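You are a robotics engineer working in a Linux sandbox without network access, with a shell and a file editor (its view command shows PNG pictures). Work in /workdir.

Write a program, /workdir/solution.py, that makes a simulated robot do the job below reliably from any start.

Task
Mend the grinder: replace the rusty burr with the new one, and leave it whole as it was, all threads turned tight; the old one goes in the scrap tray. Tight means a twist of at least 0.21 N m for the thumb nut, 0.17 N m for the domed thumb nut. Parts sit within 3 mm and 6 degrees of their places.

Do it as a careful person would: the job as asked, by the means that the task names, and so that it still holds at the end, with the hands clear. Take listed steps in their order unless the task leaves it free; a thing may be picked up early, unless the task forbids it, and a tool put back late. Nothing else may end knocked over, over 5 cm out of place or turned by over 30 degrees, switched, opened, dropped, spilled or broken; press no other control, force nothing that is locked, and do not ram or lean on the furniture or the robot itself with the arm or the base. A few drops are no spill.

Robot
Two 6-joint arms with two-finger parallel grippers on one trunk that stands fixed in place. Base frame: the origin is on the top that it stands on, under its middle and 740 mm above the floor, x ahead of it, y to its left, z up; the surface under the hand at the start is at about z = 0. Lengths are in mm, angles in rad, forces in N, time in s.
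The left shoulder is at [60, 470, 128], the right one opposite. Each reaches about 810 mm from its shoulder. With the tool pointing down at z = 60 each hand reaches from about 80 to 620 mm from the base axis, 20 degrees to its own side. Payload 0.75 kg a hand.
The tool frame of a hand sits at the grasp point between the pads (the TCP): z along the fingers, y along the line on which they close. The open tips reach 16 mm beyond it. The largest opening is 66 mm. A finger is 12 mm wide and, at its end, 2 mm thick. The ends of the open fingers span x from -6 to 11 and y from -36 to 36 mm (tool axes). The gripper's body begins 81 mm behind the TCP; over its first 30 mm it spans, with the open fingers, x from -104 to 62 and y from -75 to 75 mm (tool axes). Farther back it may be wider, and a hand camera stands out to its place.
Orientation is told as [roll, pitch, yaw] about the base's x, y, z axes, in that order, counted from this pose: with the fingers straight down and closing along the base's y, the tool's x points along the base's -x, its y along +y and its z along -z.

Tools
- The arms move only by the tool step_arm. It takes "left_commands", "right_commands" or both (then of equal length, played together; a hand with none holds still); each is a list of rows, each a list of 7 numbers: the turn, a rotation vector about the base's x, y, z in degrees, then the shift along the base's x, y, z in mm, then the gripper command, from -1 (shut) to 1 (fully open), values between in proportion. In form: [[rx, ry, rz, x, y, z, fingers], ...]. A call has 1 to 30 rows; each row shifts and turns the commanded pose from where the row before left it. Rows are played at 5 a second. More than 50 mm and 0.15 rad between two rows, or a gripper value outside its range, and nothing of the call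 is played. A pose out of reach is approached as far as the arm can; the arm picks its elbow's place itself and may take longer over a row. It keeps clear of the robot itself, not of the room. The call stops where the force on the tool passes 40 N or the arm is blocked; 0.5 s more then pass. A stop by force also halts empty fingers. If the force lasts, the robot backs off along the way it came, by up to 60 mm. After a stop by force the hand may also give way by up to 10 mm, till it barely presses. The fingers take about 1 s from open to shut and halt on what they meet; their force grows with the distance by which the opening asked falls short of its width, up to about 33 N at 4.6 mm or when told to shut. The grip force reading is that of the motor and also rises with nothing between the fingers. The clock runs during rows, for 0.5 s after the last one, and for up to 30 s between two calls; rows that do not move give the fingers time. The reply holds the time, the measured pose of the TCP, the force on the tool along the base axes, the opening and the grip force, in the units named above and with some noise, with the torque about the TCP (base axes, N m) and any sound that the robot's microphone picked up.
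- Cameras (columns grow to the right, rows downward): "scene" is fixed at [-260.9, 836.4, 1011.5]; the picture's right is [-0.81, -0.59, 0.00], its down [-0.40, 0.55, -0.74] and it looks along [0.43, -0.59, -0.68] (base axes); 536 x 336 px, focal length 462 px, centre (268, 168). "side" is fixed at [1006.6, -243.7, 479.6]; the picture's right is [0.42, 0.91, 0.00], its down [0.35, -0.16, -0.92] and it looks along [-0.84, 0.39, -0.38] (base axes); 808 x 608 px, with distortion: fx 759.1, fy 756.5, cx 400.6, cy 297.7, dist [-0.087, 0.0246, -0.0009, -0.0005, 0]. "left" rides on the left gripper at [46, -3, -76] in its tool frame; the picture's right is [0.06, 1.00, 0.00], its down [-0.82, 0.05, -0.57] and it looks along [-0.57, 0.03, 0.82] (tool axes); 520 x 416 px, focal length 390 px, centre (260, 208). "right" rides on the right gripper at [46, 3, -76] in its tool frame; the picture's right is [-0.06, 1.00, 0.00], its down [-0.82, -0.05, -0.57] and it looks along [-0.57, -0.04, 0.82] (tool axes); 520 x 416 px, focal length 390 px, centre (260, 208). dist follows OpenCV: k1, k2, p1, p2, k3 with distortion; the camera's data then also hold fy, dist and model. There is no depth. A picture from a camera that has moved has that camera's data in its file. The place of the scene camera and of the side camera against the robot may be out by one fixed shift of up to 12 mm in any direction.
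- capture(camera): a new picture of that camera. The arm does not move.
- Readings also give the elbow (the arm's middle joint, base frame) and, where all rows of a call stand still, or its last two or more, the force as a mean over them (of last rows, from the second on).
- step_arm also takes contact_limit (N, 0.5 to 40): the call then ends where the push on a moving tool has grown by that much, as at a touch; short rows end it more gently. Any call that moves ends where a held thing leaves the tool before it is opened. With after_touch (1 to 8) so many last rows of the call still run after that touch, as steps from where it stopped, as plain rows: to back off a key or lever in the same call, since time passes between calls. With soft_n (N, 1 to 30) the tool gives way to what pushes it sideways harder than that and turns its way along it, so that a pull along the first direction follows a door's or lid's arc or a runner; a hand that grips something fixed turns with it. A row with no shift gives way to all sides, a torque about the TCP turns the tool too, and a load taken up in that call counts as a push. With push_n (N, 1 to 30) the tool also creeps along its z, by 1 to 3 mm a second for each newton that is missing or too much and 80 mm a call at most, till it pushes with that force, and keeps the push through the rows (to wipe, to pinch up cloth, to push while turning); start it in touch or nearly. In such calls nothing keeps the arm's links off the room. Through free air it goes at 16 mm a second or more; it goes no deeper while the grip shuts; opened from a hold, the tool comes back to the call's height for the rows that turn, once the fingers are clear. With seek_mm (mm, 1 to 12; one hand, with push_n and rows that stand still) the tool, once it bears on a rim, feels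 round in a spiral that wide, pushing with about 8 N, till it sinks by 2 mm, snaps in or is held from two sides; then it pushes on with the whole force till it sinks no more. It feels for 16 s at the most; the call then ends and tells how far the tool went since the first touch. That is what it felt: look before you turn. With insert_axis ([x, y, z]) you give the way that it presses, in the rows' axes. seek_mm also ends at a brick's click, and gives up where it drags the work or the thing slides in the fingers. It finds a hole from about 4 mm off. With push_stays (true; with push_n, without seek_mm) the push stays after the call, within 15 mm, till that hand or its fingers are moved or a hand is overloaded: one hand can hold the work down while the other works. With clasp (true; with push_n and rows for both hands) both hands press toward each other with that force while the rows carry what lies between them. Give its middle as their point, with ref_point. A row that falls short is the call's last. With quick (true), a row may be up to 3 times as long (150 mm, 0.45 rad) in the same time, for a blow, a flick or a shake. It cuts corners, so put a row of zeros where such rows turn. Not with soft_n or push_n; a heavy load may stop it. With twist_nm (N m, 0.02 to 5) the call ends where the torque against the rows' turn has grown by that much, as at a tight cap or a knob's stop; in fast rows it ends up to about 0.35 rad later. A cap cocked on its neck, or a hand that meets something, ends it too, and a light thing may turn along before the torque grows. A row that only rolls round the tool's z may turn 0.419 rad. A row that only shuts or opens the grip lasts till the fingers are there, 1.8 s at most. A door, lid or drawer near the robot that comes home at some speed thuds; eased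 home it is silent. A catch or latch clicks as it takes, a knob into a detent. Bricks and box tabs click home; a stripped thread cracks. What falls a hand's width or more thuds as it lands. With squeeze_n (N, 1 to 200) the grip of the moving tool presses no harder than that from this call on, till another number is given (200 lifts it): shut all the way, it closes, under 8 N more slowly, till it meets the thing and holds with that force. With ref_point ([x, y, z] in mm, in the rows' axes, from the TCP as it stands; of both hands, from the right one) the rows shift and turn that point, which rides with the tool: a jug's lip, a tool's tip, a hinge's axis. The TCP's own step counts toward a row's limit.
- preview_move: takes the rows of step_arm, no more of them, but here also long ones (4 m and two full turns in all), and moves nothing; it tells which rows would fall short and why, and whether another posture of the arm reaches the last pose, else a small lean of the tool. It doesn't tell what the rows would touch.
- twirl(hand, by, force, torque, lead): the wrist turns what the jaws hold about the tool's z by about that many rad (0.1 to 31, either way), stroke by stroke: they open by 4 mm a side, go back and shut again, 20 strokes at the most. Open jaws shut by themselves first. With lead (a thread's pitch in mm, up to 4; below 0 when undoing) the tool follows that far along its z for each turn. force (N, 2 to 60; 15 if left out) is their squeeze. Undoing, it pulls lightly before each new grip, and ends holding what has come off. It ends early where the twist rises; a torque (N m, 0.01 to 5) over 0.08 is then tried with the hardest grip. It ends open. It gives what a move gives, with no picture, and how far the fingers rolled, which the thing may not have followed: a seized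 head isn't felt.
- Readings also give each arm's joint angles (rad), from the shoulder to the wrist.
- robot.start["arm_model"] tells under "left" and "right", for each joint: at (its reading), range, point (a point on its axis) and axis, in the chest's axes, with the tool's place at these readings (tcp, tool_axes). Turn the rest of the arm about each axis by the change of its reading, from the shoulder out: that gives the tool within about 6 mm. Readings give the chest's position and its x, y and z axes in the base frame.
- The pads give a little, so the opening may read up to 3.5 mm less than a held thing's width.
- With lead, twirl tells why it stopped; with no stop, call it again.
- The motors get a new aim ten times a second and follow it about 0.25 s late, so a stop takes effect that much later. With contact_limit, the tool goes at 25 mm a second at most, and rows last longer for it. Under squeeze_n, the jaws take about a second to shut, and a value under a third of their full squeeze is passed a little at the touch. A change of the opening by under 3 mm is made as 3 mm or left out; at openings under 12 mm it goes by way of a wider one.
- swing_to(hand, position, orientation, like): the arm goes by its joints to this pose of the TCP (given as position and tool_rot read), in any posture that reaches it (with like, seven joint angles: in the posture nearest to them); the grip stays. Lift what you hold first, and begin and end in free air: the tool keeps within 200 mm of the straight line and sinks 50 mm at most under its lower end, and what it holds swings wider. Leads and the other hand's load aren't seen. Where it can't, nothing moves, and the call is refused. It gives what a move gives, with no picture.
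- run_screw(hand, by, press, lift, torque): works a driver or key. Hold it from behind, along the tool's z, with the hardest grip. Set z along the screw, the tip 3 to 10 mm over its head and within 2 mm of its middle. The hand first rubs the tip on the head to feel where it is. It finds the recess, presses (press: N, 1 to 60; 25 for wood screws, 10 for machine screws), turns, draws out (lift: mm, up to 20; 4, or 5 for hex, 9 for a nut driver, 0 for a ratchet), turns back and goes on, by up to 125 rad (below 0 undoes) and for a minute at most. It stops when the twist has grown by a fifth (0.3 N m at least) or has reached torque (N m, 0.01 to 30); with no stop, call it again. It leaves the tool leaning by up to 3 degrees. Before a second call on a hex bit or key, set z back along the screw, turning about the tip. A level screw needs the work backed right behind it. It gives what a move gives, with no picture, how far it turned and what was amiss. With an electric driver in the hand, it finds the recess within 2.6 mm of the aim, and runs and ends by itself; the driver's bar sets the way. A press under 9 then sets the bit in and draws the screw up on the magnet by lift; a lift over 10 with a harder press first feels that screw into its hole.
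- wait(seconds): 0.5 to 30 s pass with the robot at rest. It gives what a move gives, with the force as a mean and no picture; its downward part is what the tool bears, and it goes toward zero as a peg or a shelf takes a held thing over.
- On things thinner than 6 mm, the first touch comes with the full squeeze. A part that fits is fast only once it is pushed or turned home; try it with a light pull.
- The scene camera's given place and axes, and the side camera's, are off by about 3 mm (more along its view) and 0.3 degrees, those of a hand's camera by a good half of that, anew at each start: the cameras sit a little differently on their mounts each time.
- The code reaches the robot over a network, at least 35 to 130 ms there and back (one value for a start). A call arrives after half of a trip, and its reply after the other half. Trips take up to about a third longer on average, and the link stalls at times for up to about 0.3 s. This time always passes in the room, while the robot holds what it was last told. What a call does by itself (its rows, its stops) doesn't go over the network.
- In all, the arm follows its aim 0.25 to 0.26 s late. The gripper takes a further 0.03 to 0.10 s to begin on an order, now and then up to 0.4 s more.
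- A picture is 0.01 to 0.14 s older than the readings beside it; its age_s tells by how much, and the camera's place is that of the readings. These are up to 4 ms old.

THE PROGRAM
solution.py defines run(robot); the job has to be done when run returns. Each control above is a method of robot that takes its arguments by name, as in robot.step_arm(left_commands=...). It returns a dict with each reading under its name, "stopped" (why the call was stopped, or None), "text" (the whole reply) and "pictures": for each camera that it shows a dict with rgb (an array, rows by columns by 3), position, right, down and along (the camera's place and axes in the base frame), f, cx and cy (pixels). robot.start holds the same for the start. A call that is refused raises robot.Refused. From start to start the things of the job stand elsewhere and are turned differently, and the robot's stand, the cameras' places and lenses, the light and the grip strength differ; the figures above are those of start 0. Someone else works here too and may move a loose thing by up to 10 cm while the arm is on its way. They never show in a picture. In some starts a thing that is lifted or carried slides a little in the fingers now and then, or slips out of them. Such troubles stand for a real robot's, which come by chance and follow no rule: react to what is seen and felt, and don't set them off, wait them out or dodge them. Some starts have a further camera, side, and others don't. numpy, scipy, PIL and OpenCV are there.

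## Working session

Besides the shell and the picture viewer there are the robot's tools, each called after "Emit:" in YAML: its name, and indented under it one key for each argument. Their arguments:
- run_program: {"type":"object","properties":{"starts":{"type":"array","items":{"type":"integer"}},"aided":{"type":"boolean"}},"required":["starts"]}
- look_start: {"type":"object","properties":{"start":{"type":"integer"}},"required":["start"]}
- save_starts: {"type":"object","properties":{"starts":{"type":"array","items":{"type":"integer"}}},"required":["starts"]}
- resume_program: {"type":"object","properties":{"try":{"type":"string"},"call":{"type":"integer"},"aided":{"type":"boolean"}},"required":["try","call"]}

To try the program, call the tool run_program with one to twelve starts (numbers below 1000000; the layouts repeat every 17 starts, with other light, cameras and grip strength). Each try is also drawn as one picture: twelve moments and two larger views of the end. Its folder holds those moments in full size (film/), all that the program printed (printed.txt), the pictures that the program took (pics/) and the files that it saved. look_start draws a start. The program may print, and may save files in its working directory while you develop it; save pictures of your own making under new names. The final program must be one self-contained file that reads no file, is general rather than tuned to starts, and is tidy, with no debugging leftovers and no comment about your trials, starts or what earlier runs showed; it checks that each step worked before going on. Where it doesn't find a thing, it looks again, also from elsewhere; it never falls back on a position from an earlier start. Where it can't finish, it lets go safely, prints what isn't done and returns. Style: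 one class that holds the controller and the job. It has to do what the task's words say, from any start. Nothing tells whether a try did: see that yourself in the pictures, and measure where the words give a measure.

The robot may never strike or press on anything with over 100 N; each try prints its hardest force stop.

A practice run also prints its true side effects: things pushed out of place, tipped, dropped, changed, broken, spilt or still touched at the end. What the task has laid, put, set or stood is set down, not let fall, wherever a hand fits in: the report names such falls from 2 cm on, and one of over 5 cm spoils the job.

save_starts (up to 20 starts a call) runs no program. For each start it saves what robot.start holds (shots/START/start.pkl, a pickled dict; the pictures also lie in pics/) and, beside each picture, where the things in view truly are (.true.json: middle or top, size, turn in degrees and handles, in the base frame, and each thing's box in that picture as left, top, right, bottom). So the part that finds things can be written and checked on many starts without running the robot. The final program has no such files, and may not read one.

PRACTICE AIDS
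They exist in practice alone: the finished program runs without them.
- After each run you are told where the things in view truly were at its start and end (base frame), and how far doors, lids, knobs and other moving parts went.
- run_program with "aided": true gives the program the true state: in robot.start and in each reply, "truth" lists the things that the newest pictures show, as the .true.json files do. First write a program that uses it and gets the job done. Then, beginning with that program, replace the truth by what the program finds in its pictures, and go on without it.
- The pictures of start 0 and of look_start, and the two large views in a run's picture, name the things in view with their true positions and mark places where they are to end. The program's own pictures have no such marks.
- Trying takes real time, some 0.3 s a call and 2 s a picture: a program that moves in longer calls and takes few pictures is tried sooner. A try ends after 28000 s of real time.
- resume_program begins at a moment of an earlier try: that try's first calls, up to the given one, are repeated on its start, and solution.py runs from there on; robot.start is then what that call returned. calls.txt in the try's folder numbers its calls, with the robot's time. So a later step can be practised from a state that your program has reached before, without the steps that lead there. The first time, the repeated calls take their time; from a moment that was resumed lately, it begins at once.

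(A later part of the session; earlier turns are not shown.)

```bash
cd /workdir && cat p6_see.py p7_find.py
```

```text
    # ------------------------------------------------------------------------ the model of the scene

    def add(self, name, shape):
        size = len(self.covariance)
        self.covariance = np.pad(self.covariance, (0, 6))
        self.things[name] = Record(slot=slice(size, size + 6), shape=shape, on=None, pose=frame(), known=False)

    def enter(self, name, on, pose, doubt):
        """Start afresh with a thing, from its pose relative to what it is on."""
        thing = self.things[name]
        thing.on, thing.pose, thing.known = on, pose, True
        self.covariance[thing.slot], self.covariance[:, thing.slot] = 0, 0
        self.doubt(name, doubt)

    def doubt(self, name, more):
        """Add to the uncertainty of a thing, in the axes of what it is on."""
        slot = self.things[name].slot
        self.covariance[slot, slot] += more

    def hand_over(self, name, to, doubt):
        """From now on the thing moves with another (or with nothing)."""
        self.enter(name, to, inverse(self.where(to)) @ self.where(name), doubt)

    def forget(self, name):
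        self.hand_over(name, None, spread())
        for member in self.family(name):
            self.things[member].known = False

    def where(self, name):
        """The true pose of a thing in the base frame."""
        if name is None:
            return frame()
        if name in HANDS:
            return nudged(self.reading(name), self.arm_error(name, self.reply[name + "_position"]))
        return self.where(self.things[name].on) @ self.things[name].pose

    def middle(self, name):
        return carry(self.where(name), self.things[name].shape.middle)

    def basis(self, name):
        """The axes in which the filter counts a thing's errors."""
        if name in HANDS:
            return self.arm_axes(name, self.reply[name + "_position"])
        return self.where(self.things[name].on)[:3, :3]

    def chain(self, name):
        """A thing, what it is on, what that is on, and so on."""
        return [] if name is None else [name] + self.chain(self.things[name].on)

    def family(self, name):
        """A thing and all that is on it."""
        return [member for member in self.things if name in self.chain(member)]

    def known(self):
        return [name for name, thing in self.things.items() if thing.known and thing.shape.edges]

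    def held(self, hand):
        return next((name for name in PARTS if self.things[name].on == hand), None)

    def poses(self):
        return {name: thing.pose for name, thing in self.things.items()}

    def correct(self, poses, change):
        for name, thing in self.things.items():
            thing.pose = nudged(poses[name], change[thing.slot])

    # ------------------------------------------------------------------------ seeing

    def photograph(self, hand):
        """Take a picture; whatever may have shifted since the last one becomes less certain."""
        arm, now = self.arms[hand], self.reading(hand)
        travel = gap(arm.last_look, now)
        drift = min(0.25 + 0.012 * np.linalg.norm(travel[:3]) + 0.4 * np.linalg.norm(travel[3:]), 2.5)
        self.doubt(hand, spread(drift, drift, 0.06 + 0.15 * drift, 0.1 + 0.3 * drift))
        for name in self.known():
            if self.things[name].on is None:
                self.doubt(name, spread(0.2, 0, 0, 0.04 if name == "board" else 0.15))
            elif self.things[name].on == hand:
                self.doubt(name, slip(self.things[name].pose, min(drift, 1.2)))
        arm.last_look = now
        return self.as_view(hand, self.robot.capture(camera=hand)["pictures"][hand])

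    def as_view(self, hand, picture):
        view = develop(picture)
        view.hand, view.opening = hand, self.width(hand)
        camera, view.fingers = self.things[hand + " camera"].pose, np.zeros(view.rgb.shape[:2], np.uint8)
        edges = finger_edges(view.opening)
        for finger in (edges[:3], edges[3:]):
            tips = project(view, camera, [end for edge in finger for end in edge[2:4]])
            far = [tips[i] + 700 * unit(tips[i + 1] - tips[i]) for i in (0, 4)]
            cv2.fillConvexPoly(view.fingers, cv2.convexHull(np.vstack([tips, far]).astype(np.int32)), 1)
        view.fingers = cv2.dilate(view.fingers, np.ones((11, 11), np.uint8))
        return view

    def in_sight(self, view, points, border=3, past=()):
        """Which points are in the picture, and hidden by neither the fingers nor a known thing."""
        camera = self.where(view.hand + " camera")
        eye, pixels = camera[:3, 3], project(view, camera, points)
        sight = ((points - eye) @ camera[:3, 2] > 20) & (pixels > border).all(1) & (pixels < view.size - 1 - border).all(1)
        if view.hand + " fingers" in past or not sight.any():
            return sight
        points, pixels = points[sight], pixels[sight].astype(int)
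        _, y, z = carry(inverse(self.where(view.hand)), points).T
        between = (z < FINGER_TIP) & (np.abs(y) < view.opening / 2 + 0.1 * np.minimum(FINGER_TIP - z, 40) - 0.5)
        blocked, rays = (view.fingers[pixels[:, 1], pixels[:, 0]] > 0) & ~between, unit(points - eye)
        for name in {*self.known(), *past}:
            shape, pose = self.things[name].shape, self.where(name)
            towards = carry(pose, shape.middle) - eye
            if (rays @ towards).max() ** 2 > towards @ towards - shape.size ** 2:
                blocked |= hidden(shape.solids, carry(inverse(pose), points), carry(inverse(pose), eye))
        sight[sight] = ~blocked
        return sight

    def edges_in(self, view, names, spacing=4.5):
        """The points of these things' edges that the model expects to be visible."""
        camera, rows = self.where(view.hand + " camera"), []
        for index, name in enumerate(names):
            pose = self.where(name)
            eye = carry(inverse(pose), camera[:3, 3])
            for edge in self.things[name].shape.edges:
                points, along, outward = trace(edge, eye, spacing * max(np.linalg.norm(eye), 80) / view.f)
                rows.append((carry(pose, points), along @ pose[:3, :3].T, outward @ pose[:3, :3].T,
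                             np.full(len(points), edge[1]), np.full(len(points), index)))
        columns = [np.concatenate(column) for column in zip(*rows)]
        sight = self.in_sight(view, columns[0], past=names)
        points, along, outward, contrast, owner = (column[sight] for column in columns)
        pixels = project(view, camera, points)
        normals = unit(project(view, camera, points + 0.1 * along) - pixels)[:, ::-1] * (1, -1)
        normals *= np.copysign(1, ((project(view, camera, points + 0.1 * outward) - pixels) * normals).sum(1))[:, None]
        return Record(points=points, pixels=pixels, normals=normals, contrast=contrast, owner=owner)

    def sensitivity(self, view, names, seen, directions):
        """How far each point moves in the picture, along its direction, with every unknown."""
        camera = self.where(view.hand + " camera")
        local = carry(inverse(camera), seen.points)
        slope = np.c_[directions, -(directions * local[:, :2]).sum(1) / local[:, 2]] * view.f / local[:, 2:]
        slope = slope @ camera[:3, :3].T
        jacobian = np.zeros((len(local), len(self.covariance)))
        movers = [(seen.owner == i, name, 1) for i, name in enumerate(names)]
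        for rows, name, sign in movers + [(np.ones(len(local), bool), view.hand + " camera", -1)]:
            for link in self.chain(name) if rows.any() else ():
                axes, lever = self.basis(link), seen.points[rows] - self.where(link)[:3, 3]
                jacobian[rows, self.things[link].slot] += sign * np.c_[slope[rows] @ axes, np.cross(lever, slope[rows]) @ axes]
        return jacobian

    def first_guess(self, view, names, reach):
        """The likeliest change of the unknowns that slides these things onto their edges."""
        seen = self.edges_in(view, names)
        if len(seen.points) < 12:
            return None
        shift, _ = slide(view, seen, reach)
        jacobian = np.array([self.sensitivity(view, names, seen, np.tile(axis, (len(seen.points), 1))).mean(0) for axis in np.eye(2)])
        return self.covariance @ jacobian.T @ np.linalg.solve(jacobian @ self.covariance @ jacobian.T + np.eye(2), shift)

    def fit(self, view, names, change=None, widest=12.0):
        """Fit the things' edges to the picture and update the filter; notes in the view how well each fits."""
        size, before = len(self.covariance), self.poses()
        change = np.zeros(size) if change is None else change
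        for share, least in ((1.3, 2.5), (1.0, 2.5), (0.7, 2), (0.45, 2), (0.3, 1.5), (0.15, 1.2), (0, 1), (0, 1)):
            self.correct(before, change)
            seen = self.edges_in(view, names)
            if len(seen.points) < 6:
                self.correct(before, 0 * change)
                return
            jacobian = self.sensitivity(view, names, seen, seen.normals)
            expected = np.sqrt(np.maximum(((jacobian @ self.covariance) * jacobian).sum(1), 0))
            width = np.maximum(share * np.minimum(expected, widest), least)
            offsets, strength = crossings(view, seen, int(2.5 * width.max()) + 1)
            votes = strength * np.exp(-0.5 * (offsets / width[:, None]) ** 2)
            total = votes.sum(1)
            residual = (votes * offsets).sum(1) / (total + 1e-9)
            weighted = jacobian.T * total / (total + 0.15) / (1.5 + width) ** 2
            information = weighted @ jacobian
            gain = np.linalg.solve(np.eye(size) + self.covariance @ information, self.covariance)
            change = gain @ (weighted @ residual + information @ change)
        self.correct(before, change)
        self.covariance = (gain + gain.T) / 2
        view.hits.update({name: np.minimum(2 * total[seen.owner == i], 1) for i, name in enumerate(names)})

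    def find_fingers(self, hand):
        """Learn from the fingers in the first picture how the camera sits on the hand."""
        view, names = self.as_view(hand, self.robot.start["pictures"][hand]), [hand + " fingers"]
        self.fit(view, names, self.first_guess(view, names, 24), widest=6)

    def look(self, hand, *watched):
        """Take a picture and bring the model up to date, following watched things that have moved a little."""
        view, names = self.photograph(hand), self.known()
        if not names:
            return view
        before, covariance, slot = self.poses(), self.covariance, self.things[hand].slot
        if covariance[slot, slot][3, 3] > np.radians(1.2) ** 2:
            self.fit(view, names, self.first_guess(view, names, 56), widest=8)
            return view
        self.fit(view, names)
        strayed = [name for name in dict.fromkeys(("body", self.held(hand), *watched))
                   if name in names and missing(view, name, 0.7 if name == self.held(hand) else 0.5)]
        if strayed:
            self.correct(before, np.zeros(len(covariance)))
            self.covariance = covariance
            for name in strayed:
                self.follow(view, name)
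            self.fit(view, names)
        return view

    def follow(self, view, name):
        """Find a thing again close to where it was."""
        thing, pose, tool = self.things[name], self.where(name), self.where(view.hand)
        if thing.on in HANDS:
            poses = [swung(frame(place=slid * tool[:3, 2]) @ pose, angle * tool[:3, 1], carry(tool, PAD * UP))
                     for slid, angle in product((-4, 0, 4, 8), np.radians(np.arange(-42, 43, 6)))]
        else:
            poses = [swung(pose, angle * UP, self.middle(name))
                     for angle in np.radians(np.arange(-15, 16, 3) if thing.shape.period else [0])]
        stayed, moved = self.match(view, name, [pose], 4), self.match(view, name, poses, 10 if thing.on in HANDS else WIDEST_SLIDE)
        if moved and moved[0].score > max(LIKELY, stayed[0].score + 0.08 if stayed else 0):
            thing.pose = inverse(self.where(thing.on)) @ moved[0].pose
            self.doubt(name, slip(thing.pose, 2) + spread(1) if thing.on in HANDS else spread(3, 0, 0, 3))

    def match(self, view, name, poses, reach):
        """Slide a thing level from each pose to where it lies best on the picture's edges; best first."""
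        thing, camera, found = self.things[name], self.where(view.hand + " camera"), []
        kept, eye = thing.pose, camera[:3, 3]
        for pose in poses:
            thing.pose = inverse(self.where(thing.on)) @ pose
            seen = self.edges_in(view, self.family(name), 6)
            if len(seen.points) >= 10:
                shift, total = slide(view, seen, reach)
                anchor = seen.points.mean(0)
                ray = camera[:3, :3] @ np.append((project(view, camera, anchor) + shift - view.centre) / view.f, 1)
                way = eye + ray * (anchor[2] - eye[2]) / ray[2] - anchor
                found.append(Record(score=total / (len(seen.points) + 8), pose=frame(place=way) @ pose))
        thing.pose = kept
        return sorted(found, key=lambda guess: -guess.score)

    # ------------------------------------------------------------------------ finding things

    def inside_board(self, places):
        """How far these places lie within the board's edge."""
        if not self.things["board"].known:
            return np.zeros(np.shape(places)[:-1])
        return (BOARD_HALF - np.abs(carry(inverse(self.where("board")), places)[..., :2])).min(-1)

    def ground(self, places, beyond=0.0):
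        return np.where(self.inside_board(places) > -3, BOARD_TOP, beyond)

    def seat(self, name):
        return self.where("body") @ PARTS[name].seat

    def above_seat(self, name):
        return self.where(name)[2, 3] - self.seat(name)[2, 3]

    def pin_height(self, name):
        return PARTS[name].pin_top - PARTS[name].seat[2, 3]

    def on_pin(self, name):
        """Whether a part is on the shaft or on its stud, at whatever height."""
        pose = self.where(name)
        return (apart(pose[:3, 3], self.seat(name)[:3, 3]) < 0.22 * PARTS[name].shape.width and tilt_of(pose) < 0.35
                and -4 < self.above_seat(name) < self.pin_height(name) + 2)

    def view_of(self, spot, distance, side=0.0, hand=None):
        """Look at a spot from about this far, turned so much to one side; with the nearer hand if none is given."""
        hand, cloud = hand or self.nearer_hand(spot), self.obstacles()
        for more, turned in product((0, 40, 80, 130), (side, side / 2, 0, 0.8, -0.8, 2.3, -2.3)):
            back = frame(TOOL_DOWN, (46 - 0.36 * (distance + more), 0, 0.93 * (distance + more) - 76))
            pose = self.within_reach(hand, upright(*spot, self.azimuth(hand, spot) + turned) @ back, spot)
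            if self.strain(hand, pose) < np.inf and self.can_pass(hand, pose, cloud):
                self.travel(hand, pose, None if self.held(hand) else FULL_OPENING)
                return self.look(hand)
        return None

    def hiding_places(self, name):
        """Spots on the board and the table, and for a dropped part on the grinder, close enough to miss nothing."""
        spots = np.array(list(product(np.arange(140, 501, 60), np.arange(-420, 541, 60), [LID_TOP])))
        if name != "body":
            spots[:, 2] = self.ground(spots)
        if name in self.handled:
            tops = [(x, y, 0) for x, y in product((-60, 0, 60), (-30, 30))] + [(0, 0, 20), (0, 0, 40), (0, 0, 62)]
            spots = np.vstack([carry(self.where("body"), tops + [(x, 0, 24) for x in STUDS]), spots])
        return spots

    def guesses(self, name, spots, fine=False):
        """Poses to try: each way that a thing can lie, at each of the spots."""
        shape, poses, step = self.things[name].shape, [], np.radians(5 if fine else 10)
        if name == "body":
            half = np.pi if self.things["crank"].on == "body" else np.pi / 2
            return [upright(*spot, yaw_of(self.where(name)) + angle) for spot in spots for angle in np.arange(-half, half, step)]
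        rests = shape.rests if name in self.handled else shape.rests[:1]
        if fine and name in PARTS and not shape.period:
            rests = tipped(0, 15, 30, 50, 70, 90, 110, 135, 160, 180)[:6 if shape is SHAPES["nut"] else None]
        for rest in rests:
            lying = frame(place=-carry(rest, shape.middle) * (1, 1, 0) - (carry(rest, shape.cloud)[:, 2].min() - 0.3) * UP) @ rest
            if shape.period:
                yaws = np.arange(0, shape.period, step)
            else:
                yaws = [0] if abs(rest[2, 2]) > 0.99 else np.arange(0, 2 * np.pi, np.radians(22.5 if fine else 36))
            poses += [upright(*spot, yaw) @ lying for spot in spots for yaw in yaws]
        return poses

    def can_lie(self, name, pose):
        """Whether there is room for a thing at this pose, and something under it."""
        shape = self.things[name].shape
        points, middle = carry(pose, shape.cloud), carry(pose, shape.middle)
        for other in set(self.known()) - set(self.family(name)):
            if (distance_to(self.things[other].shape.solids, carry(inverse(self.where(other)), points)) < -1).mean() > 0.2:
                return False
        if name in PARTS and points[:, 2].min() > 45:
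            return (np.abs(carry(inverse(self.where("body")), middle)[:2]) < (92, 64)).all()
        return 100 < middle[0] < 530

    def likely_poses(self, view, name, spots, fine=False):
        """Where a thing could be near these spots, going by the edges that no known thing accounts for; best first."""
        for u, v in self.edges_in(view, self.known(), 2).pixels if self.known() else ():
            cv2.circle(view.unexplained, (round(u), round(v)), 2, 0, -1)
        view.maps = {}
        found = self.match(view, name, self.guesses(name, spots, fine), 44)
        found = self.match(view, name, [guess.pose for guess in found[:60]], 6)
        return [guess for guess in found if guess.score > LIKELY and self.can_lie(name, guess.pose)]

    def search(self, name, around, within=np.inf, sides=(0, 1.1, -1.1)):
        """Look for a thing, nearest to a place first and then from other sides; returns whether it is found."""
        self.forget(name)
        for side in sides:
            spots, refuted = self.hiding_places(name), []
            spots = spots[np.argsort(apart(spots, around))][np.sort(apart(spots, around)) < within]
            while len(spots):
                view, covered, found = self.view_of(spots[0], 320, side), np.zeros(len(spots), bool), []
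                if view:
                    eye = self.where(view.hand + " camera")[:3, 3]
                    covered = self.in_sight(view, spots + 12 * UP, 30) & (np.linalg.norm(spots - eye, axis=1) < 450)
                    found = self.likely_poses(view, name, spots[covered])
                covered[0] = True
                spots, most = spots[~covered], len(refuted) + 3
                for guess in found:
                    middle = carry(guess.pose, self.things[name].shape.middle)
                    if (side or guess.score > LIKELY + 0.07) and len(refuted) < most and all(apart(middle, at) > 30 for at in refuted):
                        if self.examine(name, guess.pose):
                            return True
                        refuted.append(middle)
        return False

    def examine(self, name, pose):
        """Look at a guess closely from three sides; if it holds, the thing is known from then on."""
        shape = self.things[name].shape
        middle, distance = carry(pose, shape.middle), 160 + shape.size
        view = self.view_of(middle, distance)
        foot = np.append(middle[:2], carry(pose, shape.cloud)[:, 2].min() - 0.3 if name in PARTS else pose[2, 3])
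        found = self.likely_poses(view, name, [foot], fine=True) if view else []
        if not found:
            return False
        self.enter(name, None, found[0].pose, spread(4, 5, 9, 6) if name in PARTS else spread(4, 0, 0, 4))
        for member in self.family(name):
            self.things[member].known = True
        self.fit(view, self.family(name), widest=6)
        views = [view] + [self.view_of(self.middle(name), distance, side) for side in (0.9, -0.9)]
        hits = np.concatenate([view.hits.get(member, ()) for view in views if view for member in self.family(name)])
        if hits.sum() < 0.55 * (len(hits) + 10) or not self.can_lie(name, self.where(name)):
            self.forget(name)
            return False
        if name in PARTS:
            self.bed_down(name)
        return True

    def bed_down(self, name):
        """A part that seems to stand on the board or the table, or to be on its pin, is taken to."""
        pose = self.where(name)
        if self.on_pin(name):
            self.hand_over(name, "body", spread(1, 1.5, 3, 2))
        elif tilt_of(pose) < 0.17 and abs(pose[2, 3] - self.ground(pose[:3, 3])) < 5:
            self.enter(name, None, upright(*pose[:2, 3], self.ground(pose[:3, 3]), yaw_of(pose)), spread(1.5, 0.3, 0.7, 2))

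    def locate(self, name, around=None):
        """See to it that the place of a thing is known."""
        if not self.things[name].known and not self.search(name, self.middle(name) if around is None else around):
            raise Setback(f"can't find the {name}")

    def find_board(self):
        """Find the board by the rim at one of its ends."""
        poses = [upright(x, y, BOARD_TOP, yaw) for x, y, yaw in
                 product((280, 330, 380), range(-150, 201, 50), np.radians(np.arange(-96, -83, 1.5)))]
        for y, side in product((400, -340), (0.7, -0.3)):
            view = self.view_of(np.array([330.0, y, BOARD_TOP]), 380, side * np.sign(y))
            found = self.match(view, "board", [guess.pose for guess in self.match(view, "board", poses, 36)[:20]], 8)
            if found:
                self.enter("board", None, found[0].pose, spread(6, 0, 0, 1.5))
                self.fit(view, ["board"])
                slot = self.things["board"].slot
                if support(view, "board") > 0.6 and self.covariance[slot, slot].diagonal()[:2].max() < 5.5 ** 2:
                    return
                self.forget("board")
        raise Setback("can't find the board")
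```

```bash
cd /workdir && cat p8_plan.py; sed -n 1,230p p9_job.py
```

```text
    # ------------------------------------------------------------------------ keeping clear

    def obstacles(self, *but):
        """Points all over the known things that no hand holds."""
        names = [name for name in self.known() if name not in but and self.things[name].on not in HANDS]
        return np.vstack([MAST] + [carry(self.where(name), self.things[name].shape.cloud) for name in names])

    def headroom(self, points, beyond=0.0):
        """How far the points stay above the ground, and in front of the leaflet that leans behind the board."""
        behind = self.where("board")[0, 3] + BOARD_HALF[1] + 10 if self.things["board"].known else 480
        return min((points[:, 2] - self.ground(points, beyond)).min(), (behind + 0.4 * points[:, 2] - points[:, 0]).min())

    def has_room(self, tool, cloud, least, most, margin, above=0.5, beyond=0.0):
        """Whether the hand, at openings from least to most, keeps a margin from the points and stays above the ground."""
        tips = [(x, side * (most / 2 + 2), FINGER_TIP) for x, side in product((-1.9, 8.2), (-1, 1))]
        return (self.headroom(carry(tool, np.vstack([tips, PALM_POINTS])), beyond) > above
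                and distance_to_hand(carry(inverse(tool), cloud), least, most).min() > margin)

    def can_pass(self, hand, tool, cloud):
        """Whether the hand and its load may travel through this pose; unknown ground is given a wide berth."""
        name = self.held(hand)
        if name:
            pose, shape = tool @ self.things[name].pose, self.things[name].shape
            if min(self.headroom(carry(pose, shape.cloud)), distance_to(shape.solids, carry(inverse(pose), cloud)).min()) < 24:
                return False
        beyond = 110 if abs(tool[1, 3]) > 300 else BOARD_TOP
        return (self.has_room(tool, cloud, 0, self.things[name].shape.width if name else FULL_OPENING, 16, 20, beyond)
                and (self.things["body"].known or tool[2, 3] > 225))

    def fly(self, hand, goal, opening=None):
        """Go to a true pose: up as far as the things on the way ask, across, and down."""
        start, cloud, floor = self.where(hand), self.obstacles(), 0
        way = np.array([start] + self.path(hand, start, goal, 25))
        for pose in way:
            height = max(floor, pose[2, 3])
            while height < 400 and not self.can_pass(hand, self.within_reach(hand, raised(pose, height - pose[2, 3])), cloud):
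                floor = height = height + 8
        way = [self.within_reach(hand, pose) for pose in raised(way, np.maximum(floor - way[:, 2, 3], 0))]
        # The tool trails its aim, so the aim waits at each corner.
        rise, descent = (2 * (floor > pose[2, 3]) for pose in (start, goal))
        self.move(hand, *way[:1] * rise, *way, *way[-1:] * descent, goal, pace=30, opening=opening)

    def go_home(self, hand):
        if not self.arms[hand].idle:
            self.fly(hand, frame(TOOL_DOWN, self.arms[hand].shoulder * (1, 0.92, 0) + (220, 0, 290)))
            self.arms[hand].idle = True

    def travel(self, hand, goal, opening=None):
        """Go to a true pose, with the other hand out of the way."""
        self.go_home(self.other(hand))
        self.fly(hand, goal, opening)

    # ------------------------------------------------------------------------ choosing grips and places

    def rise(self, name):
        """How far a part has to go straight up to be free."""
        return self.pin_height(name) + 5 - self.above_seat(name) if self.on_pin(name) else 20

    def grips(self, name):
        """Tool poses, in a part's own frame, at which the pads can close on it."""
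        part, pose = PARTS[name], self.where(name)
        spins = np.arange(4) * np.pi / 2 if name == "crank" else np.arange(24) * np.pi / 12 + bearing(pose[2])
        spins = np.array([upright(0, 0, 0, spin) for spin in spins if abs(pose[2, :3] @ heading(spin + np.pi / 2)) < 0.26])
        hold = frame(TOOL_DOWN) @ frame(place=(0 if part.tight else -3, 0, -PAD))
        leans = np.array([raised(pitched(-lean), part.shape.pad + 4.6 * abs(np.sin(lean)) * np.cos(lean)) @ hold
                          for lean in np.radians(np.arange(-180, 180, 5))])
        return (spins.reshape(-1, 1, 4, 4) @ leans).reshape(-1, 4, 4)

    def corridor(self, hand, tools, rise):
        """The strain of taking these tool poses and going straight up from them."""
        return np.maximum(self.strain(hand, tools), self.strain(hand, raised(tools, rise)))

    def can_grip(self, name, pose, grip, rise, cloud, margin, above=0.5):
        """Whether the hand has room to open round a part at this pose, and to go up from it."""
        shape = PARTS[name].shape
        return (distance_to_hand(carry(inverse(grip), shape.cloud), shape.opening, shape.opening).min() > 0.5
                and all(self.has_room(raised(pose @ grip, up), cloud, shape.width, shape.opening, margin, above)
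                        for up in (0, rise / 3, rise)))

    def its_seat(self, name):
        """A target: poses for the part with a price for each, and what else a placing there has to meet."""
        part = PARTS[name]
        places = [self.seat(name) @ upright(0, 0, 0, yaw) for yaw in np.arange(0, 6.2, part.shape.period or np.pi / 12)]
        return Record(places=np.array(places), price=np.zeros(len(places)), rise=self.pin_height(name) + (2 if part.tight else 5),
                      tilt=0, lean=0.1 if part.tight else 0.46, margin=0.5, spacing=None, on="body")

    def the_tray(self):
        places = [self.where("tray") @ upright(0, 0, TRAY_FLOOR, yaw) for yaw in np.arange(24) * np.pi / 12]
        return Record(places=np.array(places), price=np.zeros(24), rise=30, tilt=0, lean=0.6, margin=2, spacing=None, on="tray")

    def aside(self, name, tilt=0, toward=None):
        """Free places on the board: near the grinder, or handy for the arm that is to go on toward a place."""
        spots = carry(self.where("board"), list(product(range(-350, 351, 20), range(-110, 111, 20), [0])))
        taken = cKDTree(np.vstack([self.obstacles(name), *self.keep_off])[:, :2])
        from_grinder = apart(spots, self.where("body")[:3, 3])
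        free = (taken.query(spots[:, :2])[0] > PARTS[name].shape.width / 2 + 30) & (from_grinder > 135)
        spots, price = spots[free], from_grinder[free] / 80
        if toward is not None:
            price += (np.maximum(apart(spots, self.arms[self.nearer_hand(toward)].shoulder) - 530, 0) / 20) ** 2
        places = np.array([upright(*spot) for spot in spots])[:, None] @ [upright(0, 0, 0, yaw) for yaw in np.arange(12) * np.pi / 6]
        return Record(places=places.reshape(-1, 4, 4), price=np.repeat(price, 12), rise=30, tilt=tilt, lean=np.pi,
                      margin=10, spacing=26, on=None)

    def placement(self, hand, name, grip, target, cloud, limit=np.inf):
        """The easiest pose at the target for a part in this grip, with its cost, if one costs less than the limit."""
        shape, poses, lean = PARTS[name].shape, target.places, np.pi - tilt_of(grip)
        if lean > target.lean:
            return None
        if target.tilt:
            spin = yaw_of(grip)
            lying = pitched(np.copysign(target.tilt, grip[:3, 2] @ heading(spin))) @ upright(0, 0, 0, -spin)
            poses = poses @ raised(lying, -carry(lying, shape.cloud)[:, 2].min())
        costs = self.corridor(hand, poses @ grip, target.rise) + target.price
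        for i in np.argsort(costs)[:300]:
            if costs[i] >= limit:
                break
            if target.spacing and (self.inside_board(carry(poses[i], shape.cloud)).min() < 16 or distance_to(
                    shape.solids, carry(inverse(poses[i]), np.vstack([cloud, *self.keep_off]))).min() < target.spacing):
                continue
            if self.can_grip(name, poses[i], grip, target.rise, cloud, target.margin, -3):
                return Record(pose=poses[i], cost=costs[i])
        return None

    def plan(self, name, target):
        """The hand and the grip that bring a part from where it lies to a target most easily, if any do."""
        pose, grips, rise, cloud = self.where(name), self.grips(name), self.rise(name), self.obstacles(name)
        options = [(cost, hand, grip) for hand in HANDS for cost, grip in zip(self.corridor(hand, pose @ grips, rise), grips)]
        best, plan, placings = np.inf, None, 0
        for cost, hand, grip in sorted(options, key=lambda option: option[0]):
            if cost + target.price.min() >= best or placings > (8 if target.spacing else 200):
                break
            if self.can_grip(name, pose, grip, rise, cloud, 0.5):
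                cost += 0 if self.on_pin(name) or self.can_grip(name, pose, grip, rise, cloud, 5) else 3
                found = self.placement(hand, name, grip, target, cloud, best - cost)
                if found:
                    best, plan = cost + found.cost, (hand, grip)
                placings += plan is not None
        return plan

    # ------------------------------------------------------------------------ picking up and setting down

    def gripping(self, hand, name):
        return self.arms[hand].opening == 0 and abs(self.width(hand) - PARTS[name].shape.width) < 3.5

    def watch(self, hand, name):
        """Look, and make sure that a thing is still there: in the fingers, or where it was."""
        view = self.look(hand, name)
        if self.things[name].on == hand:
            if not self.gripping(hand, name):
                raise Setback(f"the {name} has left the fingers")
        elif missing(view, name):
            lost = "body" if self.things[name].on == "body" and missing(view, "body") else name
            self.forget(lost)
            raise Setback(f"the {lost} isn't where it was")
        return view

    def approach(self, hand, name, tool, rise):
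        """Bring the open fingers down round a part; tool() gives the pose, from where the part is seen by then."""
        planned, top = self.middle(name), max(rise + 12, 45)
        self.arms[hand].wide = PARTS[name].shape.opening
        self.travel(hand, self.within_reach(hand, raised(tool(), top)), self.arms[hand].wide)
        for up in [up for up in (60, 30, 14, 0) if up < top - 8]:
            self.watch(hand, name)
            if apart(self.middle(name), planned) > 12:
                raise Setback(f"the {name} has been moved")
            self.move(hand, self.within_reach(hand, raised(tool(), up)))
        self.watch(hand, name)
        self.settle(hand, tool(), 1.0, 1.5)

    def grip(self, hand, name, squeeze=FULL_SQUEEZE):
        self.shut(hand, squeeze)
        self.handled.add(name)
        if not self.gripping(hand, name):
            self.forget(name)
            raise Setback(f"the fingers have missed the {name}")

    def hold(self, hand, name, pose):
        """From now on a part moves with the hand, at this pose in the tool's frame."""
        self.enter(name, hand, pose, slip(pose, 1) + spread(0.5, 1, 1, 0.5))
        self.arms[hand].taken = pose

    def take(self, hand, name, grip):
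        self.approach(hand, name, lambda: self.where(name) @ grip, self.rise(name))
        self.grip(hand, name)
        self.hold(hand, name, inverse(self.where(hand)) @ self.where(name))
        self.lift(hand, name)

    def lift(self, hand, name):
        """Raise a held part straight up, along its pin if it is on one, till it is free."""
        start, on_pin, hitches = self.where(hand), self.on_pin(name), 0
        top = start[2, 3] + self.rise(name)
        for count in range(1, 30):
            here = self.where(hand)[:3, 3]
            if here[2] > top - 3:
                self.watch(hand, name)
                return
            sideways = self.seat(name)[:3, 3] - self.where(name)[:3, 3] if on_pin else start[:3, 3] - here
            up = min(12 if on_pin else 25, top + 2 - here[2])
            self.glide(hand, frame(start[:3, :3], here + (*sideways[:2], up)), pace=5)
            hitch = self.where(hand)[2, 3] - here[2] < 0.3 * up
            hitches += hitch
            if hitches > 4:
                break
            if on_pin and (hitch or count % 3 == 0):
                self.watch(hand, name)
        self.sink(hand, lambda above: raised(start, above), 0)
        self.let_go(hand, name, "body" if on_pin else None)
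        raise Setback(f"the {name} sticks")

    def sink(self, hand, tool, until):
        """Go down to tool(until) in short steps; returns False if something bears the load sooner."""
        above = self.where(hand)[2, 3] - tool(0)[2, 3]
        heights = np.linspace(above, until, int(abs(above - until) / 12) + 2)[1:]
        return all(self.glide(hand, tool(height), pace=5) < 3.5 for height in heights)

    def let_go(self, hand, name, on):
        """Open the fingers round a part that something else bears now, and go up clear of it."""
        self.hand_over(name, on, spread(1.5, 1.5, 3, 2))
        self.bed_down(name)
        self.ease(hand, PARTS[name].shape.opening)
        start = self.where(hand)
        for up in (16, max(self.rise(name) + 12, 45)):
            self.move(hand, self.within_reach(hand, raised(start, up)), pace=4 + up / 8)
            self.watch(hand, name)

    def set_down(self, hand, name, target):
        """Carry a held part to a target, which target() describes, and stand it there."""
        for _ in range(ATTEMPTS):
            there = target()
            found = self.placement(hand, name, inverse(self.things[name].pose), there, self.obstacles(name))
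            if not found:
                raise Setback(f"there is no place for the {name}")

            def tool(above):
                return raised(found.pose, above) @ inverse(self.things[name].pose)

            self.travel(hand, self.within_reach(hand, tool(60 if there.on else 30)))
            if not there.on:
                break
            before = self.where(there.on)[:3, 3]
            if missing(self.look(hand, there.on), there.on):
                self.forget(there.on)
                self.locate(there.on)
            elif apart(self.where(there.on)[:3, 3], before) < 5:
                break
        self.watch(hand, name)
        self.move(hand, tool(5))
        self.sink(hand, tool, -16)
        self.let_go(hand, name, there.on)

    def bring(self, name, target):
        """Pick a part up so that it can go to the target, righting it or passing it on first if need be."""
        for _ in range(ATTEMPTS):
            self.locate(name)
            plan = self.plan(name, target())
            if plan:
                self.take(plan[0], name, plan[1])
                return plan[0]
            for tilt in np.radians([0, 15, 30, 95, 110]):
                halfway = partial(self.aside, name, tilt, target().places[0, :3, 3])
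                plan = self.plan(name, halfway()) if tilt < max(tilt_of(self.where(name)) - 0.7, 0.1) else None
                if plan:
                    break
            else:
                break
            self.take(plan[0], name, plan[1])
            try:
                self.set_down(plan[0], name, halfway)
            except Setback:
                if not tilt:
                    raise
                self.recover()
            if tilt:
                self.forget(name)
        raise Setback(f"no grip brings the {name} to its place")

    def line_up(self, hand, name, tool):
        """Bring a held part just over its pin; tool(above) gives the pose for a height above its seat."""
        top, planned = self.pin_height(name), self.seat(name)[:3, 3]
        if not self.is_at(hand, tool(top + 10), 5, 12):
            self.travel(hand, self.within_reach(hand, tool(top + 22)))
        for above in (top + 12, top + 4.5, top + 4.5):
            if missing(self.watch(hand, name), "body") or apart(self.seat(name)[:3, 3], planned) > 12:
                self.forget("body")
                raise Setback("the grinder has been moved")
            self.check_grip(hand, name)
            self.move(hand, self.within_reach(hand, tool(above)))

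    def check_grip(self, hand, name):
        """A part that has slid or swung far in the fingers has to be taken anew."""
        change = self.things[name].pose @ inverse(self.arms[hand].taken)
        if np.linalg.norm(carry(change, PAD * UP) - PAD * UP) > (4.5 if PARTS[name].tight else 7) or tilt_of(change) > 0.2:
            raise Setback(f"the {name} has shifted in the fingers")

    def insert(self, hand, name):
        """Lower a held part over its pin until it rests, feeling round where it catches on a ledge."""
        part, above = PARTS[name], self.pin_height(name)
        found = self.placement(hand, name, inverse(self.things[name].pose), self.its_seat(name), self.obstacles(name))
        if not found:
            raise Setback(f"the {name} sits badly in the fingers")
        yaw, ledges = yaw_of(inverse(self.seat(name)) @ found.pose), [above, *part.ledges, 0]
        feelers, offset = iter(FEELERS), np.zeros(3)

        def tool(height):
            return self.seat(name) @ upright(*offset[:2], height, yaw + offset[2]) @ inverse(self.things[name].pose)

        self.line_up(hand, name, tool)
        above += 4.5
        for _ in range(40):
            ledge = max(ledge for ledge in ledges if ledge < max(above, 2) - 1.5)
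            passed = self.sink(hand, tool, ledge - 6.5 if above < ledge + 7 else max(above - 23, ledge + 4.5))
            self.watch(hand, name)
            self.check_grip(hand, name)
            above = self.above_seat(name)
            if above < (-2.5 if passed else part.seated):
                return
            if not passed:
                offset, above = next(feelers, None), above + 4
                if offset is None:
                    break
                self.glide(hand, tool(above))
        raise Setback(f"the {name} won't go down")

    # ------------------------------------------------------------------------ threads

    def on_axis(self, hand, name, twist):
        """The tool pose for turning a nut, at this twist of the wrist."""
        seat = self.seat(name)[:3, 3]
        pads = seat + (PARTS[name].shape.pad + np.clip(self.above_seat(name), 1, 7)) * UP
        return self.within_reach(hand, upright(*pads, self.azimuth(hand, seat) + twist) @ frame(TOOL_DOWN, PAD * UP))

    def stroke_range(self, hand, name):
        """The least and the greatest twist of the widest stroke that has room round a nut; a leaning hand turns less."""
        shape, cloud, runs = PARTS[name].shape, self.obstacles(name), [[]]
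        for twist in np.linspace(-WIDEST_TWIST, WIDEST_TWIST, 64):
            if self.has_room(self.on_axis(hand, name, twist), cloud, shape.width, shape.opening, 2.5):
                runs[-1].append(twist)
            else:
                runs.append([])
        run = max(runs, key=lambda run: len(run) - 2 * abs(np.mean(run or [0])))
        if len(run) < 6:
            raise Setback(f"there is no room to turn the {name}")
        half = 1.2 if tilt_of(self.on_axis(hand, name, 0)) < np.radians(178) else WIDEST_TWIST
        middle = np.clip(0, min(run[0] + half, np.mean(run)), max(run[-1] - half, np.mean(run)))
        return max(run[0], middle - half), min(run[-1], middle + half)

    def twist(self, hand, name):
        return wrap(yaw_of(self.where(hand)) - self.azimuth(hand, self.seat(name)[:3, 3]))

    def ready_stroke(self, hand, name, twist, look):
        """Open the fingers, roll back to this twist, and return to the nut's axis if the hand has strayed."""
        self.roll(hand, twist - self.twist(hand, name), PARTS[name].shape.opening)
        if look:
            self.watch(hand, name)
        if not self.is_at(hand, self.on_axis(hand, name, twist), 1.3, 2):
            self.settle(hand, self.on_axis(hand, name, twist), 1.0, 1.5)

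    def stroke(self, hand, name, by, **options):
        """Turn the gripped nut, which climbs or sinks with that; returns whether a rise in twist ended it."""
        before = self.twist(hand, name)
        stopped = self.roll(hand, by, **options)
        if stopped:
            self.ease(hand)
        lead = (self.twist(hand, name) - before) / (2 * np.pi) * THREAD_PITCH
        above = self.above_seat(name)
        self.things[name].pose = raised(self.things[name].pose, np.clip(above + lead, 0, THREAD_LENGTH) - above)
        self.doubt(name, spread(z=0.05 + abs(lead) / 3))
        return stopped
```

```bash
cd /workdir && sed -n 231,470p p9_job.py; cat p2_shapes.py
```

```text
    def comes_free(self, hand):
        """Pull lightly on the gripped nut; returns whether it has come up."""
        start = self.where(hand)
        if all(self.glide(hand, self.within_reach(hand, raised(start, up))) > -lag for up, lag in ((5.5, 2.8), (14, 5))):
            return True
        self.play(hand, [self.aim_for(hand, start)])
        return False

    def unscrew(self, name):
        """Turn a nut off its thread and lift it; returns the hand that holds it."""
        hand = self.nearer_hand(self.seat(name)[:3, 3])
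        low, high = self.stroke_range(hand, name)
        self.approach(hand, name, partial(self.on_axis, hand, name, low), 25)
        each_turn = int(2 * np.pi / (high - low)) + 1
        for count in range(MOST_TURNS * each_turn):
            if count:
                self.ready_stroke(hand, name, low, look=count % each_turn == 0 or each_turn < 3)
            self.grip(hand, name, FULL_SQUEEZE if count < 2 else 18)
            self.stroke(hand, name, high - low)
            pose = inverse(self.where(hand)) @ self.where(name)
            if (self.above_seat(name) > 0.6 * THREAD_LENGTH or count >= 4 * each_turn or each_turn < 3) and self.comes_free(hand):
                self.hold(hand, name, pose)
                self.shut(hand, FULL_SQUEEZE)
                self.watch(hand, name)
                return hand
        raise Setback(f"the {name} doesn't come off")

    def catch_thread(self, hand, name):
        """Set a held nut on its stud and turn it, pressing lightly, till a pull no longer lifts it."""
        low, high = self.stroke_range(hand, name)
        twists = np.linspace(high, low, int((high - low) / 0.38) + 2)
        press = 0.032 * apart(self.seat(name)[:3, 3], self.arms[hand].shoulder)
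        for offset in FEELERS[:6]:
            def tool(height, twist=high):
                seat, grip = self.seat(name)[:3, 3] + (*offset[:2], height), inverse(self.things[name].pose)
                return self.within_reach(hand, upright(*seat, self.azimuth(hand, seat) + twist - yaw_of(grip)) @ grip, seat)

            self.line_up(hand, name, tool)
            self.sink(hand, tool, self.pin_height(name) - 7)
            rest = self.above_seat(name)
            self.glide(hand, *[tool(rest - press, twist) for twist in twists], tool(rest - 2, low))
            if not self.comes_free(hand):
                self.enter(name, "body", raised(PARTS[name].seat, THREAD_LENGTH), spread(0.4, 0.7, 1, 0.2))
                return
        raise Setback(f"the {name} doesn't catch its thread")

    def screw_on(self, hand, name):
        """Run a nut that is on its stud down the thread, and tighten it."""
        low, high = self.stroke_range(hand, name)
        if not self.is_at(hand, self.on_axis(hand, name, self.twist(hand, name)), 5, 8):
            self.approach(hand, name, partial(self.on_axis, hand, name, high), 25)
        each_turn = int(2 * np.pi / (high - low)) + 1
        for count in range(MOST_TURNS * each_turn):
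            self.ready_stroke(hand, name, high, look=count % each_turn == 0 or each_turn < 3)
            self.grip(hand, name, RUNNING_TWIST / PARTS[name].shape.grip_lever)
            stopped = self.stroke(hand, name, low - high, step=0.3 if self.above_seat(name) > 2.5 else 0.12, twist_nm=0.14)
            if (stopped or self.above_seat(name) < 0.1) and self.tighten(hand, name, high):
                return
        raise Setback(f"the {name} doesn't come tight")

    def twist_reaches(self, hand, torque):
        """Whether the torque against screwing down is this high, as a mean over a few readings at rest."""
        readings = [self.reply[hand + "_wrist_torque"][2]]
        while len(readings) < 3 and np.mean(readings) > torque - 0.02:
            self.play(hand, rest=1)
            readings.append(self.reply[hand + "_wrist_torque"][2])
        return np.mean(readings) > torque

    def tighten(self, hand, name, high):
        """Draw a nut up with the hardest grip till the twist is enough; returns False if it still runs freely."""
        for attempt in range(4):
            self.ready_stroke(hand, name, high - 0.15 * attempt, look=True)
            self.grip(hand, name)
            if not self.stroke(hand, name, -0.6, step=0.025, twist_nm=0.14):
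                return False
            if self.above_seat(name) > 3.5:
                self.back_off(hand)
                self.unscrew(name)
                raise Setback(f"the {name} has jammed on its thread")
            for _ in range(16):
                self.roll(hand, -0.012)
                if self.twist_reaches(hand, PARTS[name].tight + TWIST_MARGIN * (1 - attempt / 6)):
                    self.tightened.add(name)
                    self.ease(hand)
                    return True
        raise Setback(f"the fingers slip on the {name} before it is tight")

    # ------------------------------------------------------------------------ the job

    def survey(self):
        self.locate("body", (330, 0))
        if not self.things["board"].known:
            for side in (0, 0.7):
                self.view_of(self.middle("hopper"), 240, side, self.other(self.nearer_hand(self.middle("body"))))
            self.find_board()
        left, right = carry(self.where("board"), [(-230, -60, 0), (230, 0, 0)])
        self.locate("new burr", left)
        self.keep_off = [carry(self.where("new burr"), SHAPES["peg"].cloud)]
        if not self.things["peg"].known:
            self.search("peg", left, within=90, sides=[0])
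        self.locate("tray", right)

    def take_off(self, name):
        """Take a part off the grinder and stand it on the board."""
        self.locate("body")
        self.locate(name)
        aside = partial(self.aside, name)
        if PARTS[name].tight and self.on_pin(name):
            self.set_down(self.unscrew(name), name, aside)
        elif self.middle(name)[2] > LID_TOP:
            self.set_down(self.bring(name, aside), name, aside)

    def in_tray(self, name):
        return (np.abs(carry(inverse(self.where("tray")), self.middle(name))) < (45, 35, 25)).all()

    def scrap(self, name):
        for thing in ("body", "tray", name):
            self.locate(thing)
        if not self.in_tray(name):
            self.set_down(self.bring(name, self.the_tray), name, self.the_tray)
        if not self.in_tray(name):
            raise Setback(f"the {name} isn't in the tray")

    def misfit(self, name):
        """Whether a part is seen to be off its seat; the crank droops till its nut is tight."""
        miss, period = gap(self.seat(name), self.where(name)), PARTS[name].shape.period
        askew = abs(wrap(yaw_of(self.where(name)) - yaw_of(self.seat(name)), period)) if period else 0
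        droop = np.radians(7) if name == "crank" and "domed nut" not in self.tightened else 0
        return np.hypot(*miss[:2]) > 2.5 or miss[2] > 3.2 or max(tilt_of(self.where(name)) - droop, askew) > np.radians(6)

    def seat_it(self, name):
        """From now on a part is taken to be on its seat."""
        yaw = yaw_of(inverse(self.seat(name)) @ self.where(name))
        self.enter(name, "body", PARTS[name].seat @ upright(0, 0, 0, yaw), spread(0.4, 0.2, 0.3, 0.5))

    def put_on(self, name):
        """Put a part back on its seat."""
        self.locate("body")
        self.locate(name)
        if not self.on_pin(name) or self.misfit(name):
            hand = self.bring(name, partial(self.its_seat, name))
            self.insert(hand, name)
            self.let_go(hand, name, "body")
        if self.misfit(name):
            raise Setback(f"the {name} isn't on its seat")
        if name != "crank":
            self.seat_it(name)

    def fasten(self, name):
        """Put a nut back on its stud and turn it tight."""
        self.locate("body")
        self.locate(name)
        hand = self.nearer_hand(self.seat(name)[:3, 3])
        if not self.on_pin(name):
            hand = self.bring(name, partial(self.its_seat, name))
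            self.catch_thread(hand, name)
        if name not in self.tightened:
            self.screw_on(hand, name)
        self.seat_it(name)
        self.back_off(hand)

    def check(self):
        """Look the mended grinder and the tray over once more."""
        self.doubt("crank", spread(0.5, 0.5, 4, 2))
        for side in (0.8, -0.8):
            self.view_of(self.middle("hopper"), 220, side)
        for name in ABOVE_THE_BURR:
            if self.misfit(name):
                print(f"The {name} seems to sit askew.")
        view = self.view_of(self.middle("tray"), 220)
        for name in ("tray", "rusty burr"):
            if missing(view, name):
                self.forget(name)
        self.scrap("rusty burr")

    def back_off(self, hand):
        """Open the fingers and raise them above everything."""
        start = self.where(hand)
        self.ease(hand, self.arms[hand].wide)
        if start[2, 3] < 205:
            self.glide(hand, self.within_reach(hand, raised(start, 15)), pace=5)
            self.move(hand, self.within_reach(hand, raised(start, max(205 - start[2, 3], 30))), pace=20)

    def recover(self):
        """Get the hands empty and clear after a setback; what they still hold is stood on the board."""
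        for hand in HANDS:
            name = self.held(hand)
            for action in (self.put_away, self.lower_away, self.back_off) if name or not self.arms[hand].idle else ():
                try:
                    action(hand)
                except (Setback, self.robot.Refused):
                    continue

    def put_away(self, hand):
        name = self.held(hand)
        if name and self.gripping(hand, name):
            self.lift(hand, name)
            self.set_down(hand, name, partial(self.aside, name))

    def lower_away(self, hand):
        """Give up what a hand is said to hold; if it is still in the fingers, it is first lowered till it rests."""
        name, start = self.held(hand), self.where(hand)
        if name:
            gripping = self.gripping(hand, name)
            self.forget(name)
            if gripping:
                self.sink(hand, lambda above: raised(start, above - start[2, 3]), 0)

    def attempt(self, text, step, *args):
        """Do one step of the job, trying again after a setback; returns whether it worked."""
        for _ in range(ATTEMPTS):
            try:
                step(*args)
                return True
            except (Setback, self.robot.Refused) as setback:
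                print(f"Setback ({text}): {setback}")
                self.recover()
        return False

    def steps(self):
        return ([("find the things", self.survey)]
                + [(f"take off the {name}", self.take_off, name) for name in reversed(ABOVE_THE_BURR)]
                + [("put the rusty burr in the tray", self.scrap, "rusty burr")]
                + [(f"put on the {name}", self.fasten if PARTS[name].tight else self.put_on, name)
                   for name in ("new burr", *ABOVE_THE_BURR)]
                + [("check the work", self.check)])

    def run(self):
        for hand in HANDS:
            self.find_fingers(hand)
        steps = self.steps()
        while steps and self.attempt(*steps[0]):
            steps.pop(0)
        for hand in HANDS:
            self.attempt(f"withdraw the {hand} hand", self.go_home, hand)
        print("Not done: " + "; ".join(step[0] for step in steps) if steps else "The grinder is mended.")


def run(robot):
    GrinderRepair(robot).run()
# ---------------------------------------------------------------------------- shapes

# How the inner side of an edge differs from its outer side, as (lightness, warmth of colour).
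ANY, LIGHT, DARK, WARM, COLD = range(5)
CONTRAST = np.array([(0, 0), (1, 0), (-1, 0), (0, 1), (0, -1)], float)


def line(start, end, outward, contrast=ANY):
    return "line", contrast, np.array(start, float), np.array(end, float), np.array(outward, float)


def skylines(lines):
    """Level lines that show only where the face below them is turned away."""
    return [("skyline", *edge[1:]) for edge in lines]


def circle(radius, z, contrast=ANY, x=0, y=0):
    """A level circle; a negative radius is the rim of a hole."""
    return "circle", contrast, np.array([x, y, z], float), radius


def outline(profile, contrast=ANY, x=0, y=0):
    """The outline and sharp rims of a round body, from its (radius, z) profile, bottom first."""
    return "outline", contrast, np.array([x, y, 0.0]), np.array(profile, float)


def rectangle(half_x, half_y, z, contrast=ANY, side=1):
    corners = [(-half_x, -half_y, z), (half_x, -half_y, z), (half_x, half_y, z), (-half_x, half_y, z)]
    return [line(corners[i], corners[(i + 1) % 4], side * heading((i - 1) * np.pi / 2), contrast) for i in range(4)]


def block(half_x, half_y, low, high, x=0, y=0):
    return "block", np.array([x, y, (low + high) / 2]), np.array([half_x, half_y, (high - low) / 2])


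def drum(radius, low, high, x=0, y=0):
    return "drum", np.array([x, y, (low + high) / 2]), np.array([radius, radius, (high - low) / 2])


def trace(edge, eye, step):
    """Points along an edge as seen from the eye, with its direction and outward side at each."""
    kind, _, at, *rest = edge
    if kind == "skyline" and (eye - at) @ rest[1] > 0.05 * eye[2]:
        return np.zeros((3, 0, 3))
    if kind in ("line", "skyline"):
        count = int(np.linalg.norm(rest[0] - at) / step) + 1
        points = at + np.outer((np.arange(count) + 0.5) / count, rest[0] - at)
        return points, np.tile(unit(rest[0] - at), (count, 1)), np.tile(rest[1], (count, 1))
    if kind == "circle":
        angles = np.linspace(0, 2 * np.pi, max(10, int(2 * np.pi * abs(rest[0]) / step)), endpoint=False)
        radial = np.stack([np.cos(angles), np.sin(angles), 0 * angles], 1)
        return at + abs(rest[0]) * radial, radial[:, [1, 0, 2]] * (-1, 1, 0), np.sign(rest[0]) * radial
    profile, eye, pieces = rest[0], eye - at, []
    normals = unit(np.diff(profile, axis=0)[:, ::-1] * (1, -1))
    facing = (normals * ((0, eye[2]) - profile[:-1])).sum(1)
    for i, (out, up) in enumerate(normals):
        if abs(facing[i]) < abs(out) * np.hypot(*eye[:2]):
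            for angle in bearing(eye) + np.arccos(-facing[i] / out / np.hypot(*eye[:2])) * np.array([-1, 1]):
                axes = np.array([heading(angle), UP])
                pieces.append(trace(line(*(at + profile[i:i + 2] @ axes), (out, up) @ axes), eye, step))
        if i:
            points, along, radial = trace(circle(*profile[i], ANY, *at[:2]), eye, step)
            below, above = (normals[k, 0] * (radial @ eye) + facing[k] > 0 for k in (i - 1, i))
            keep = (below ^ above) | (below & (normals[i - 1] @ normals[i] < 0.5))
            middle = normals[i - 1] + normals[i]
            pieces.append((points[keep], along[keep], middle[0] * radial[keep] + middle[1] * UP))
    return [np.concatenate(column) for column in zip(np.zeros((3, 0, 3)), *pieces)]


def hidden(solids, points, eye):
    """Which points have one of the solids between them and the eye."""
    reach = np.linalg.norm(eye - points, axis=1)
    rays = unit(eye - points)
    rays[np.abs(rays) < 1e-9] = 1e-9
    blocked = np.zeros(len(points), bool)
    for kind, centre, half in solids:
        off = points - centre
        a, b = (-half - off) / rays, (half - off) / rays
        enter, leave = np.minimum(a, b).max(1), np.maximum(a, b).min(1)
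        if kind == "drum":
            level, middle = (rays[:, :2] ** 2).sum(1), -(off * rays)[:, :2].sum(1)
            chord = np.sqrt(np.maximum(middle ** 2 - level * ((off[:, :2] ** 2).sum(1) - half[0] ** 2), 0))
            enter, leave = np.maximum((middle - chord) / level, enter), np.minimum((middle + chord) / level, leave)
        blocked |= np.minimum(leave, reach) > np.maximum(enter, 0) + 0.3
    return blocked


def distance_to(solids, points):
    """Roughly how far each point lies outside the solids; below zero it is inside."""
    distance = np.full(len(points), np.inf)
    for kind, centre, half in solids:
        off = np.abs(points - centre)
        if kind == "drum":
            off[:, :2] = np.hypot(off[:, :1], off[:, 1:2])
        distance = np.minimum(distance, (off - half).max(1))
    return distance


def surface(solids, step=6.0):
    """Points spread over the solids' surfaces."""
    clouds = [np.zeros((0, 3))]
    for kind, centre, half in solids:
        grid = np.stack(np.meshgrid(*[np.linspace(-1, 1, int(2 * h / step) + 2) for h in half]), -1).reshape(-1, 3)
        grid = grid[np.abs(grid).max(1) > 0.999]
        if kind == "drum":
            grid[:, :2] = unit(grid[:, :2]) * np.abs(grid[:, :2]).max(1, keepdims=True)
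        clouds.append(centre + grid * half)
    return np.concatenate(clouds)


def make_shape(edges=(), solids=(), period=0.0, rests=(frame(),), **grip):
    """Edges to see a thing by, solids that it fills, the turn that leaves it the same, and how it can lie."""
    cloud = surface(solids)
    middle = (cloud.min(0) + cloud.max(0)) / 2 if solids else np.zeros(3)
    return Record(edges=edges, solids=solids, cloud=cloud, middle=middle, period=period, rests=rests,
                  size=np.linalg.norm(cloud - middle, axis=1).max(initial=0), **grip)


def finger_edges(opening):
    """The straight outlines of both fingers, in the tool's frame."""
    edges = []
    for side in (-1, 1):
        def spot(x, out, z):
            return x, side * (opening / 2 + out), z
        edges += [line(spot(-1.9, 0.2, 17.1), spot(-17.1, 4.45, -25), (-1, 0, 0)),
                  line(spot(7.0, 0.2, 17.1), spot(-1.9, 0.2, 17.1), (0, -side, 0)),
                  line(spot(8.2, 1.6, 17.1), spot(13.5, 13.9, -10), (1, 0, 0))]
    return edges


def distance_to_hand(points, least, most):
    """How far points, in the tool's frame, lie outside the hand at openings from least to most.

    The fingers are taken as stouter than they are, the more so the farther from their tips.
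    """
    x, y, up = points[:, 0], np.abs(points[:, 1]), FINGER_TIP - points[:, 2]
    fingers = np.max([y - most / 2 - 2 - 0.46 * up, least / 2 - y, x - 8.2 - 0.25 * up, -1.9 - 0.4 * up - x, -up, up - 100], 0)
    return np.minimum(fingers, distance_to(PALM, points))


FINGER_TIP = 17.0
PAD = 12.5
PALM = [block(88, 92, -200, -76, x=-21), block(24, 30, -110, -61, x=44)]
PALM_POINTS = surface(PALM, 60)
```

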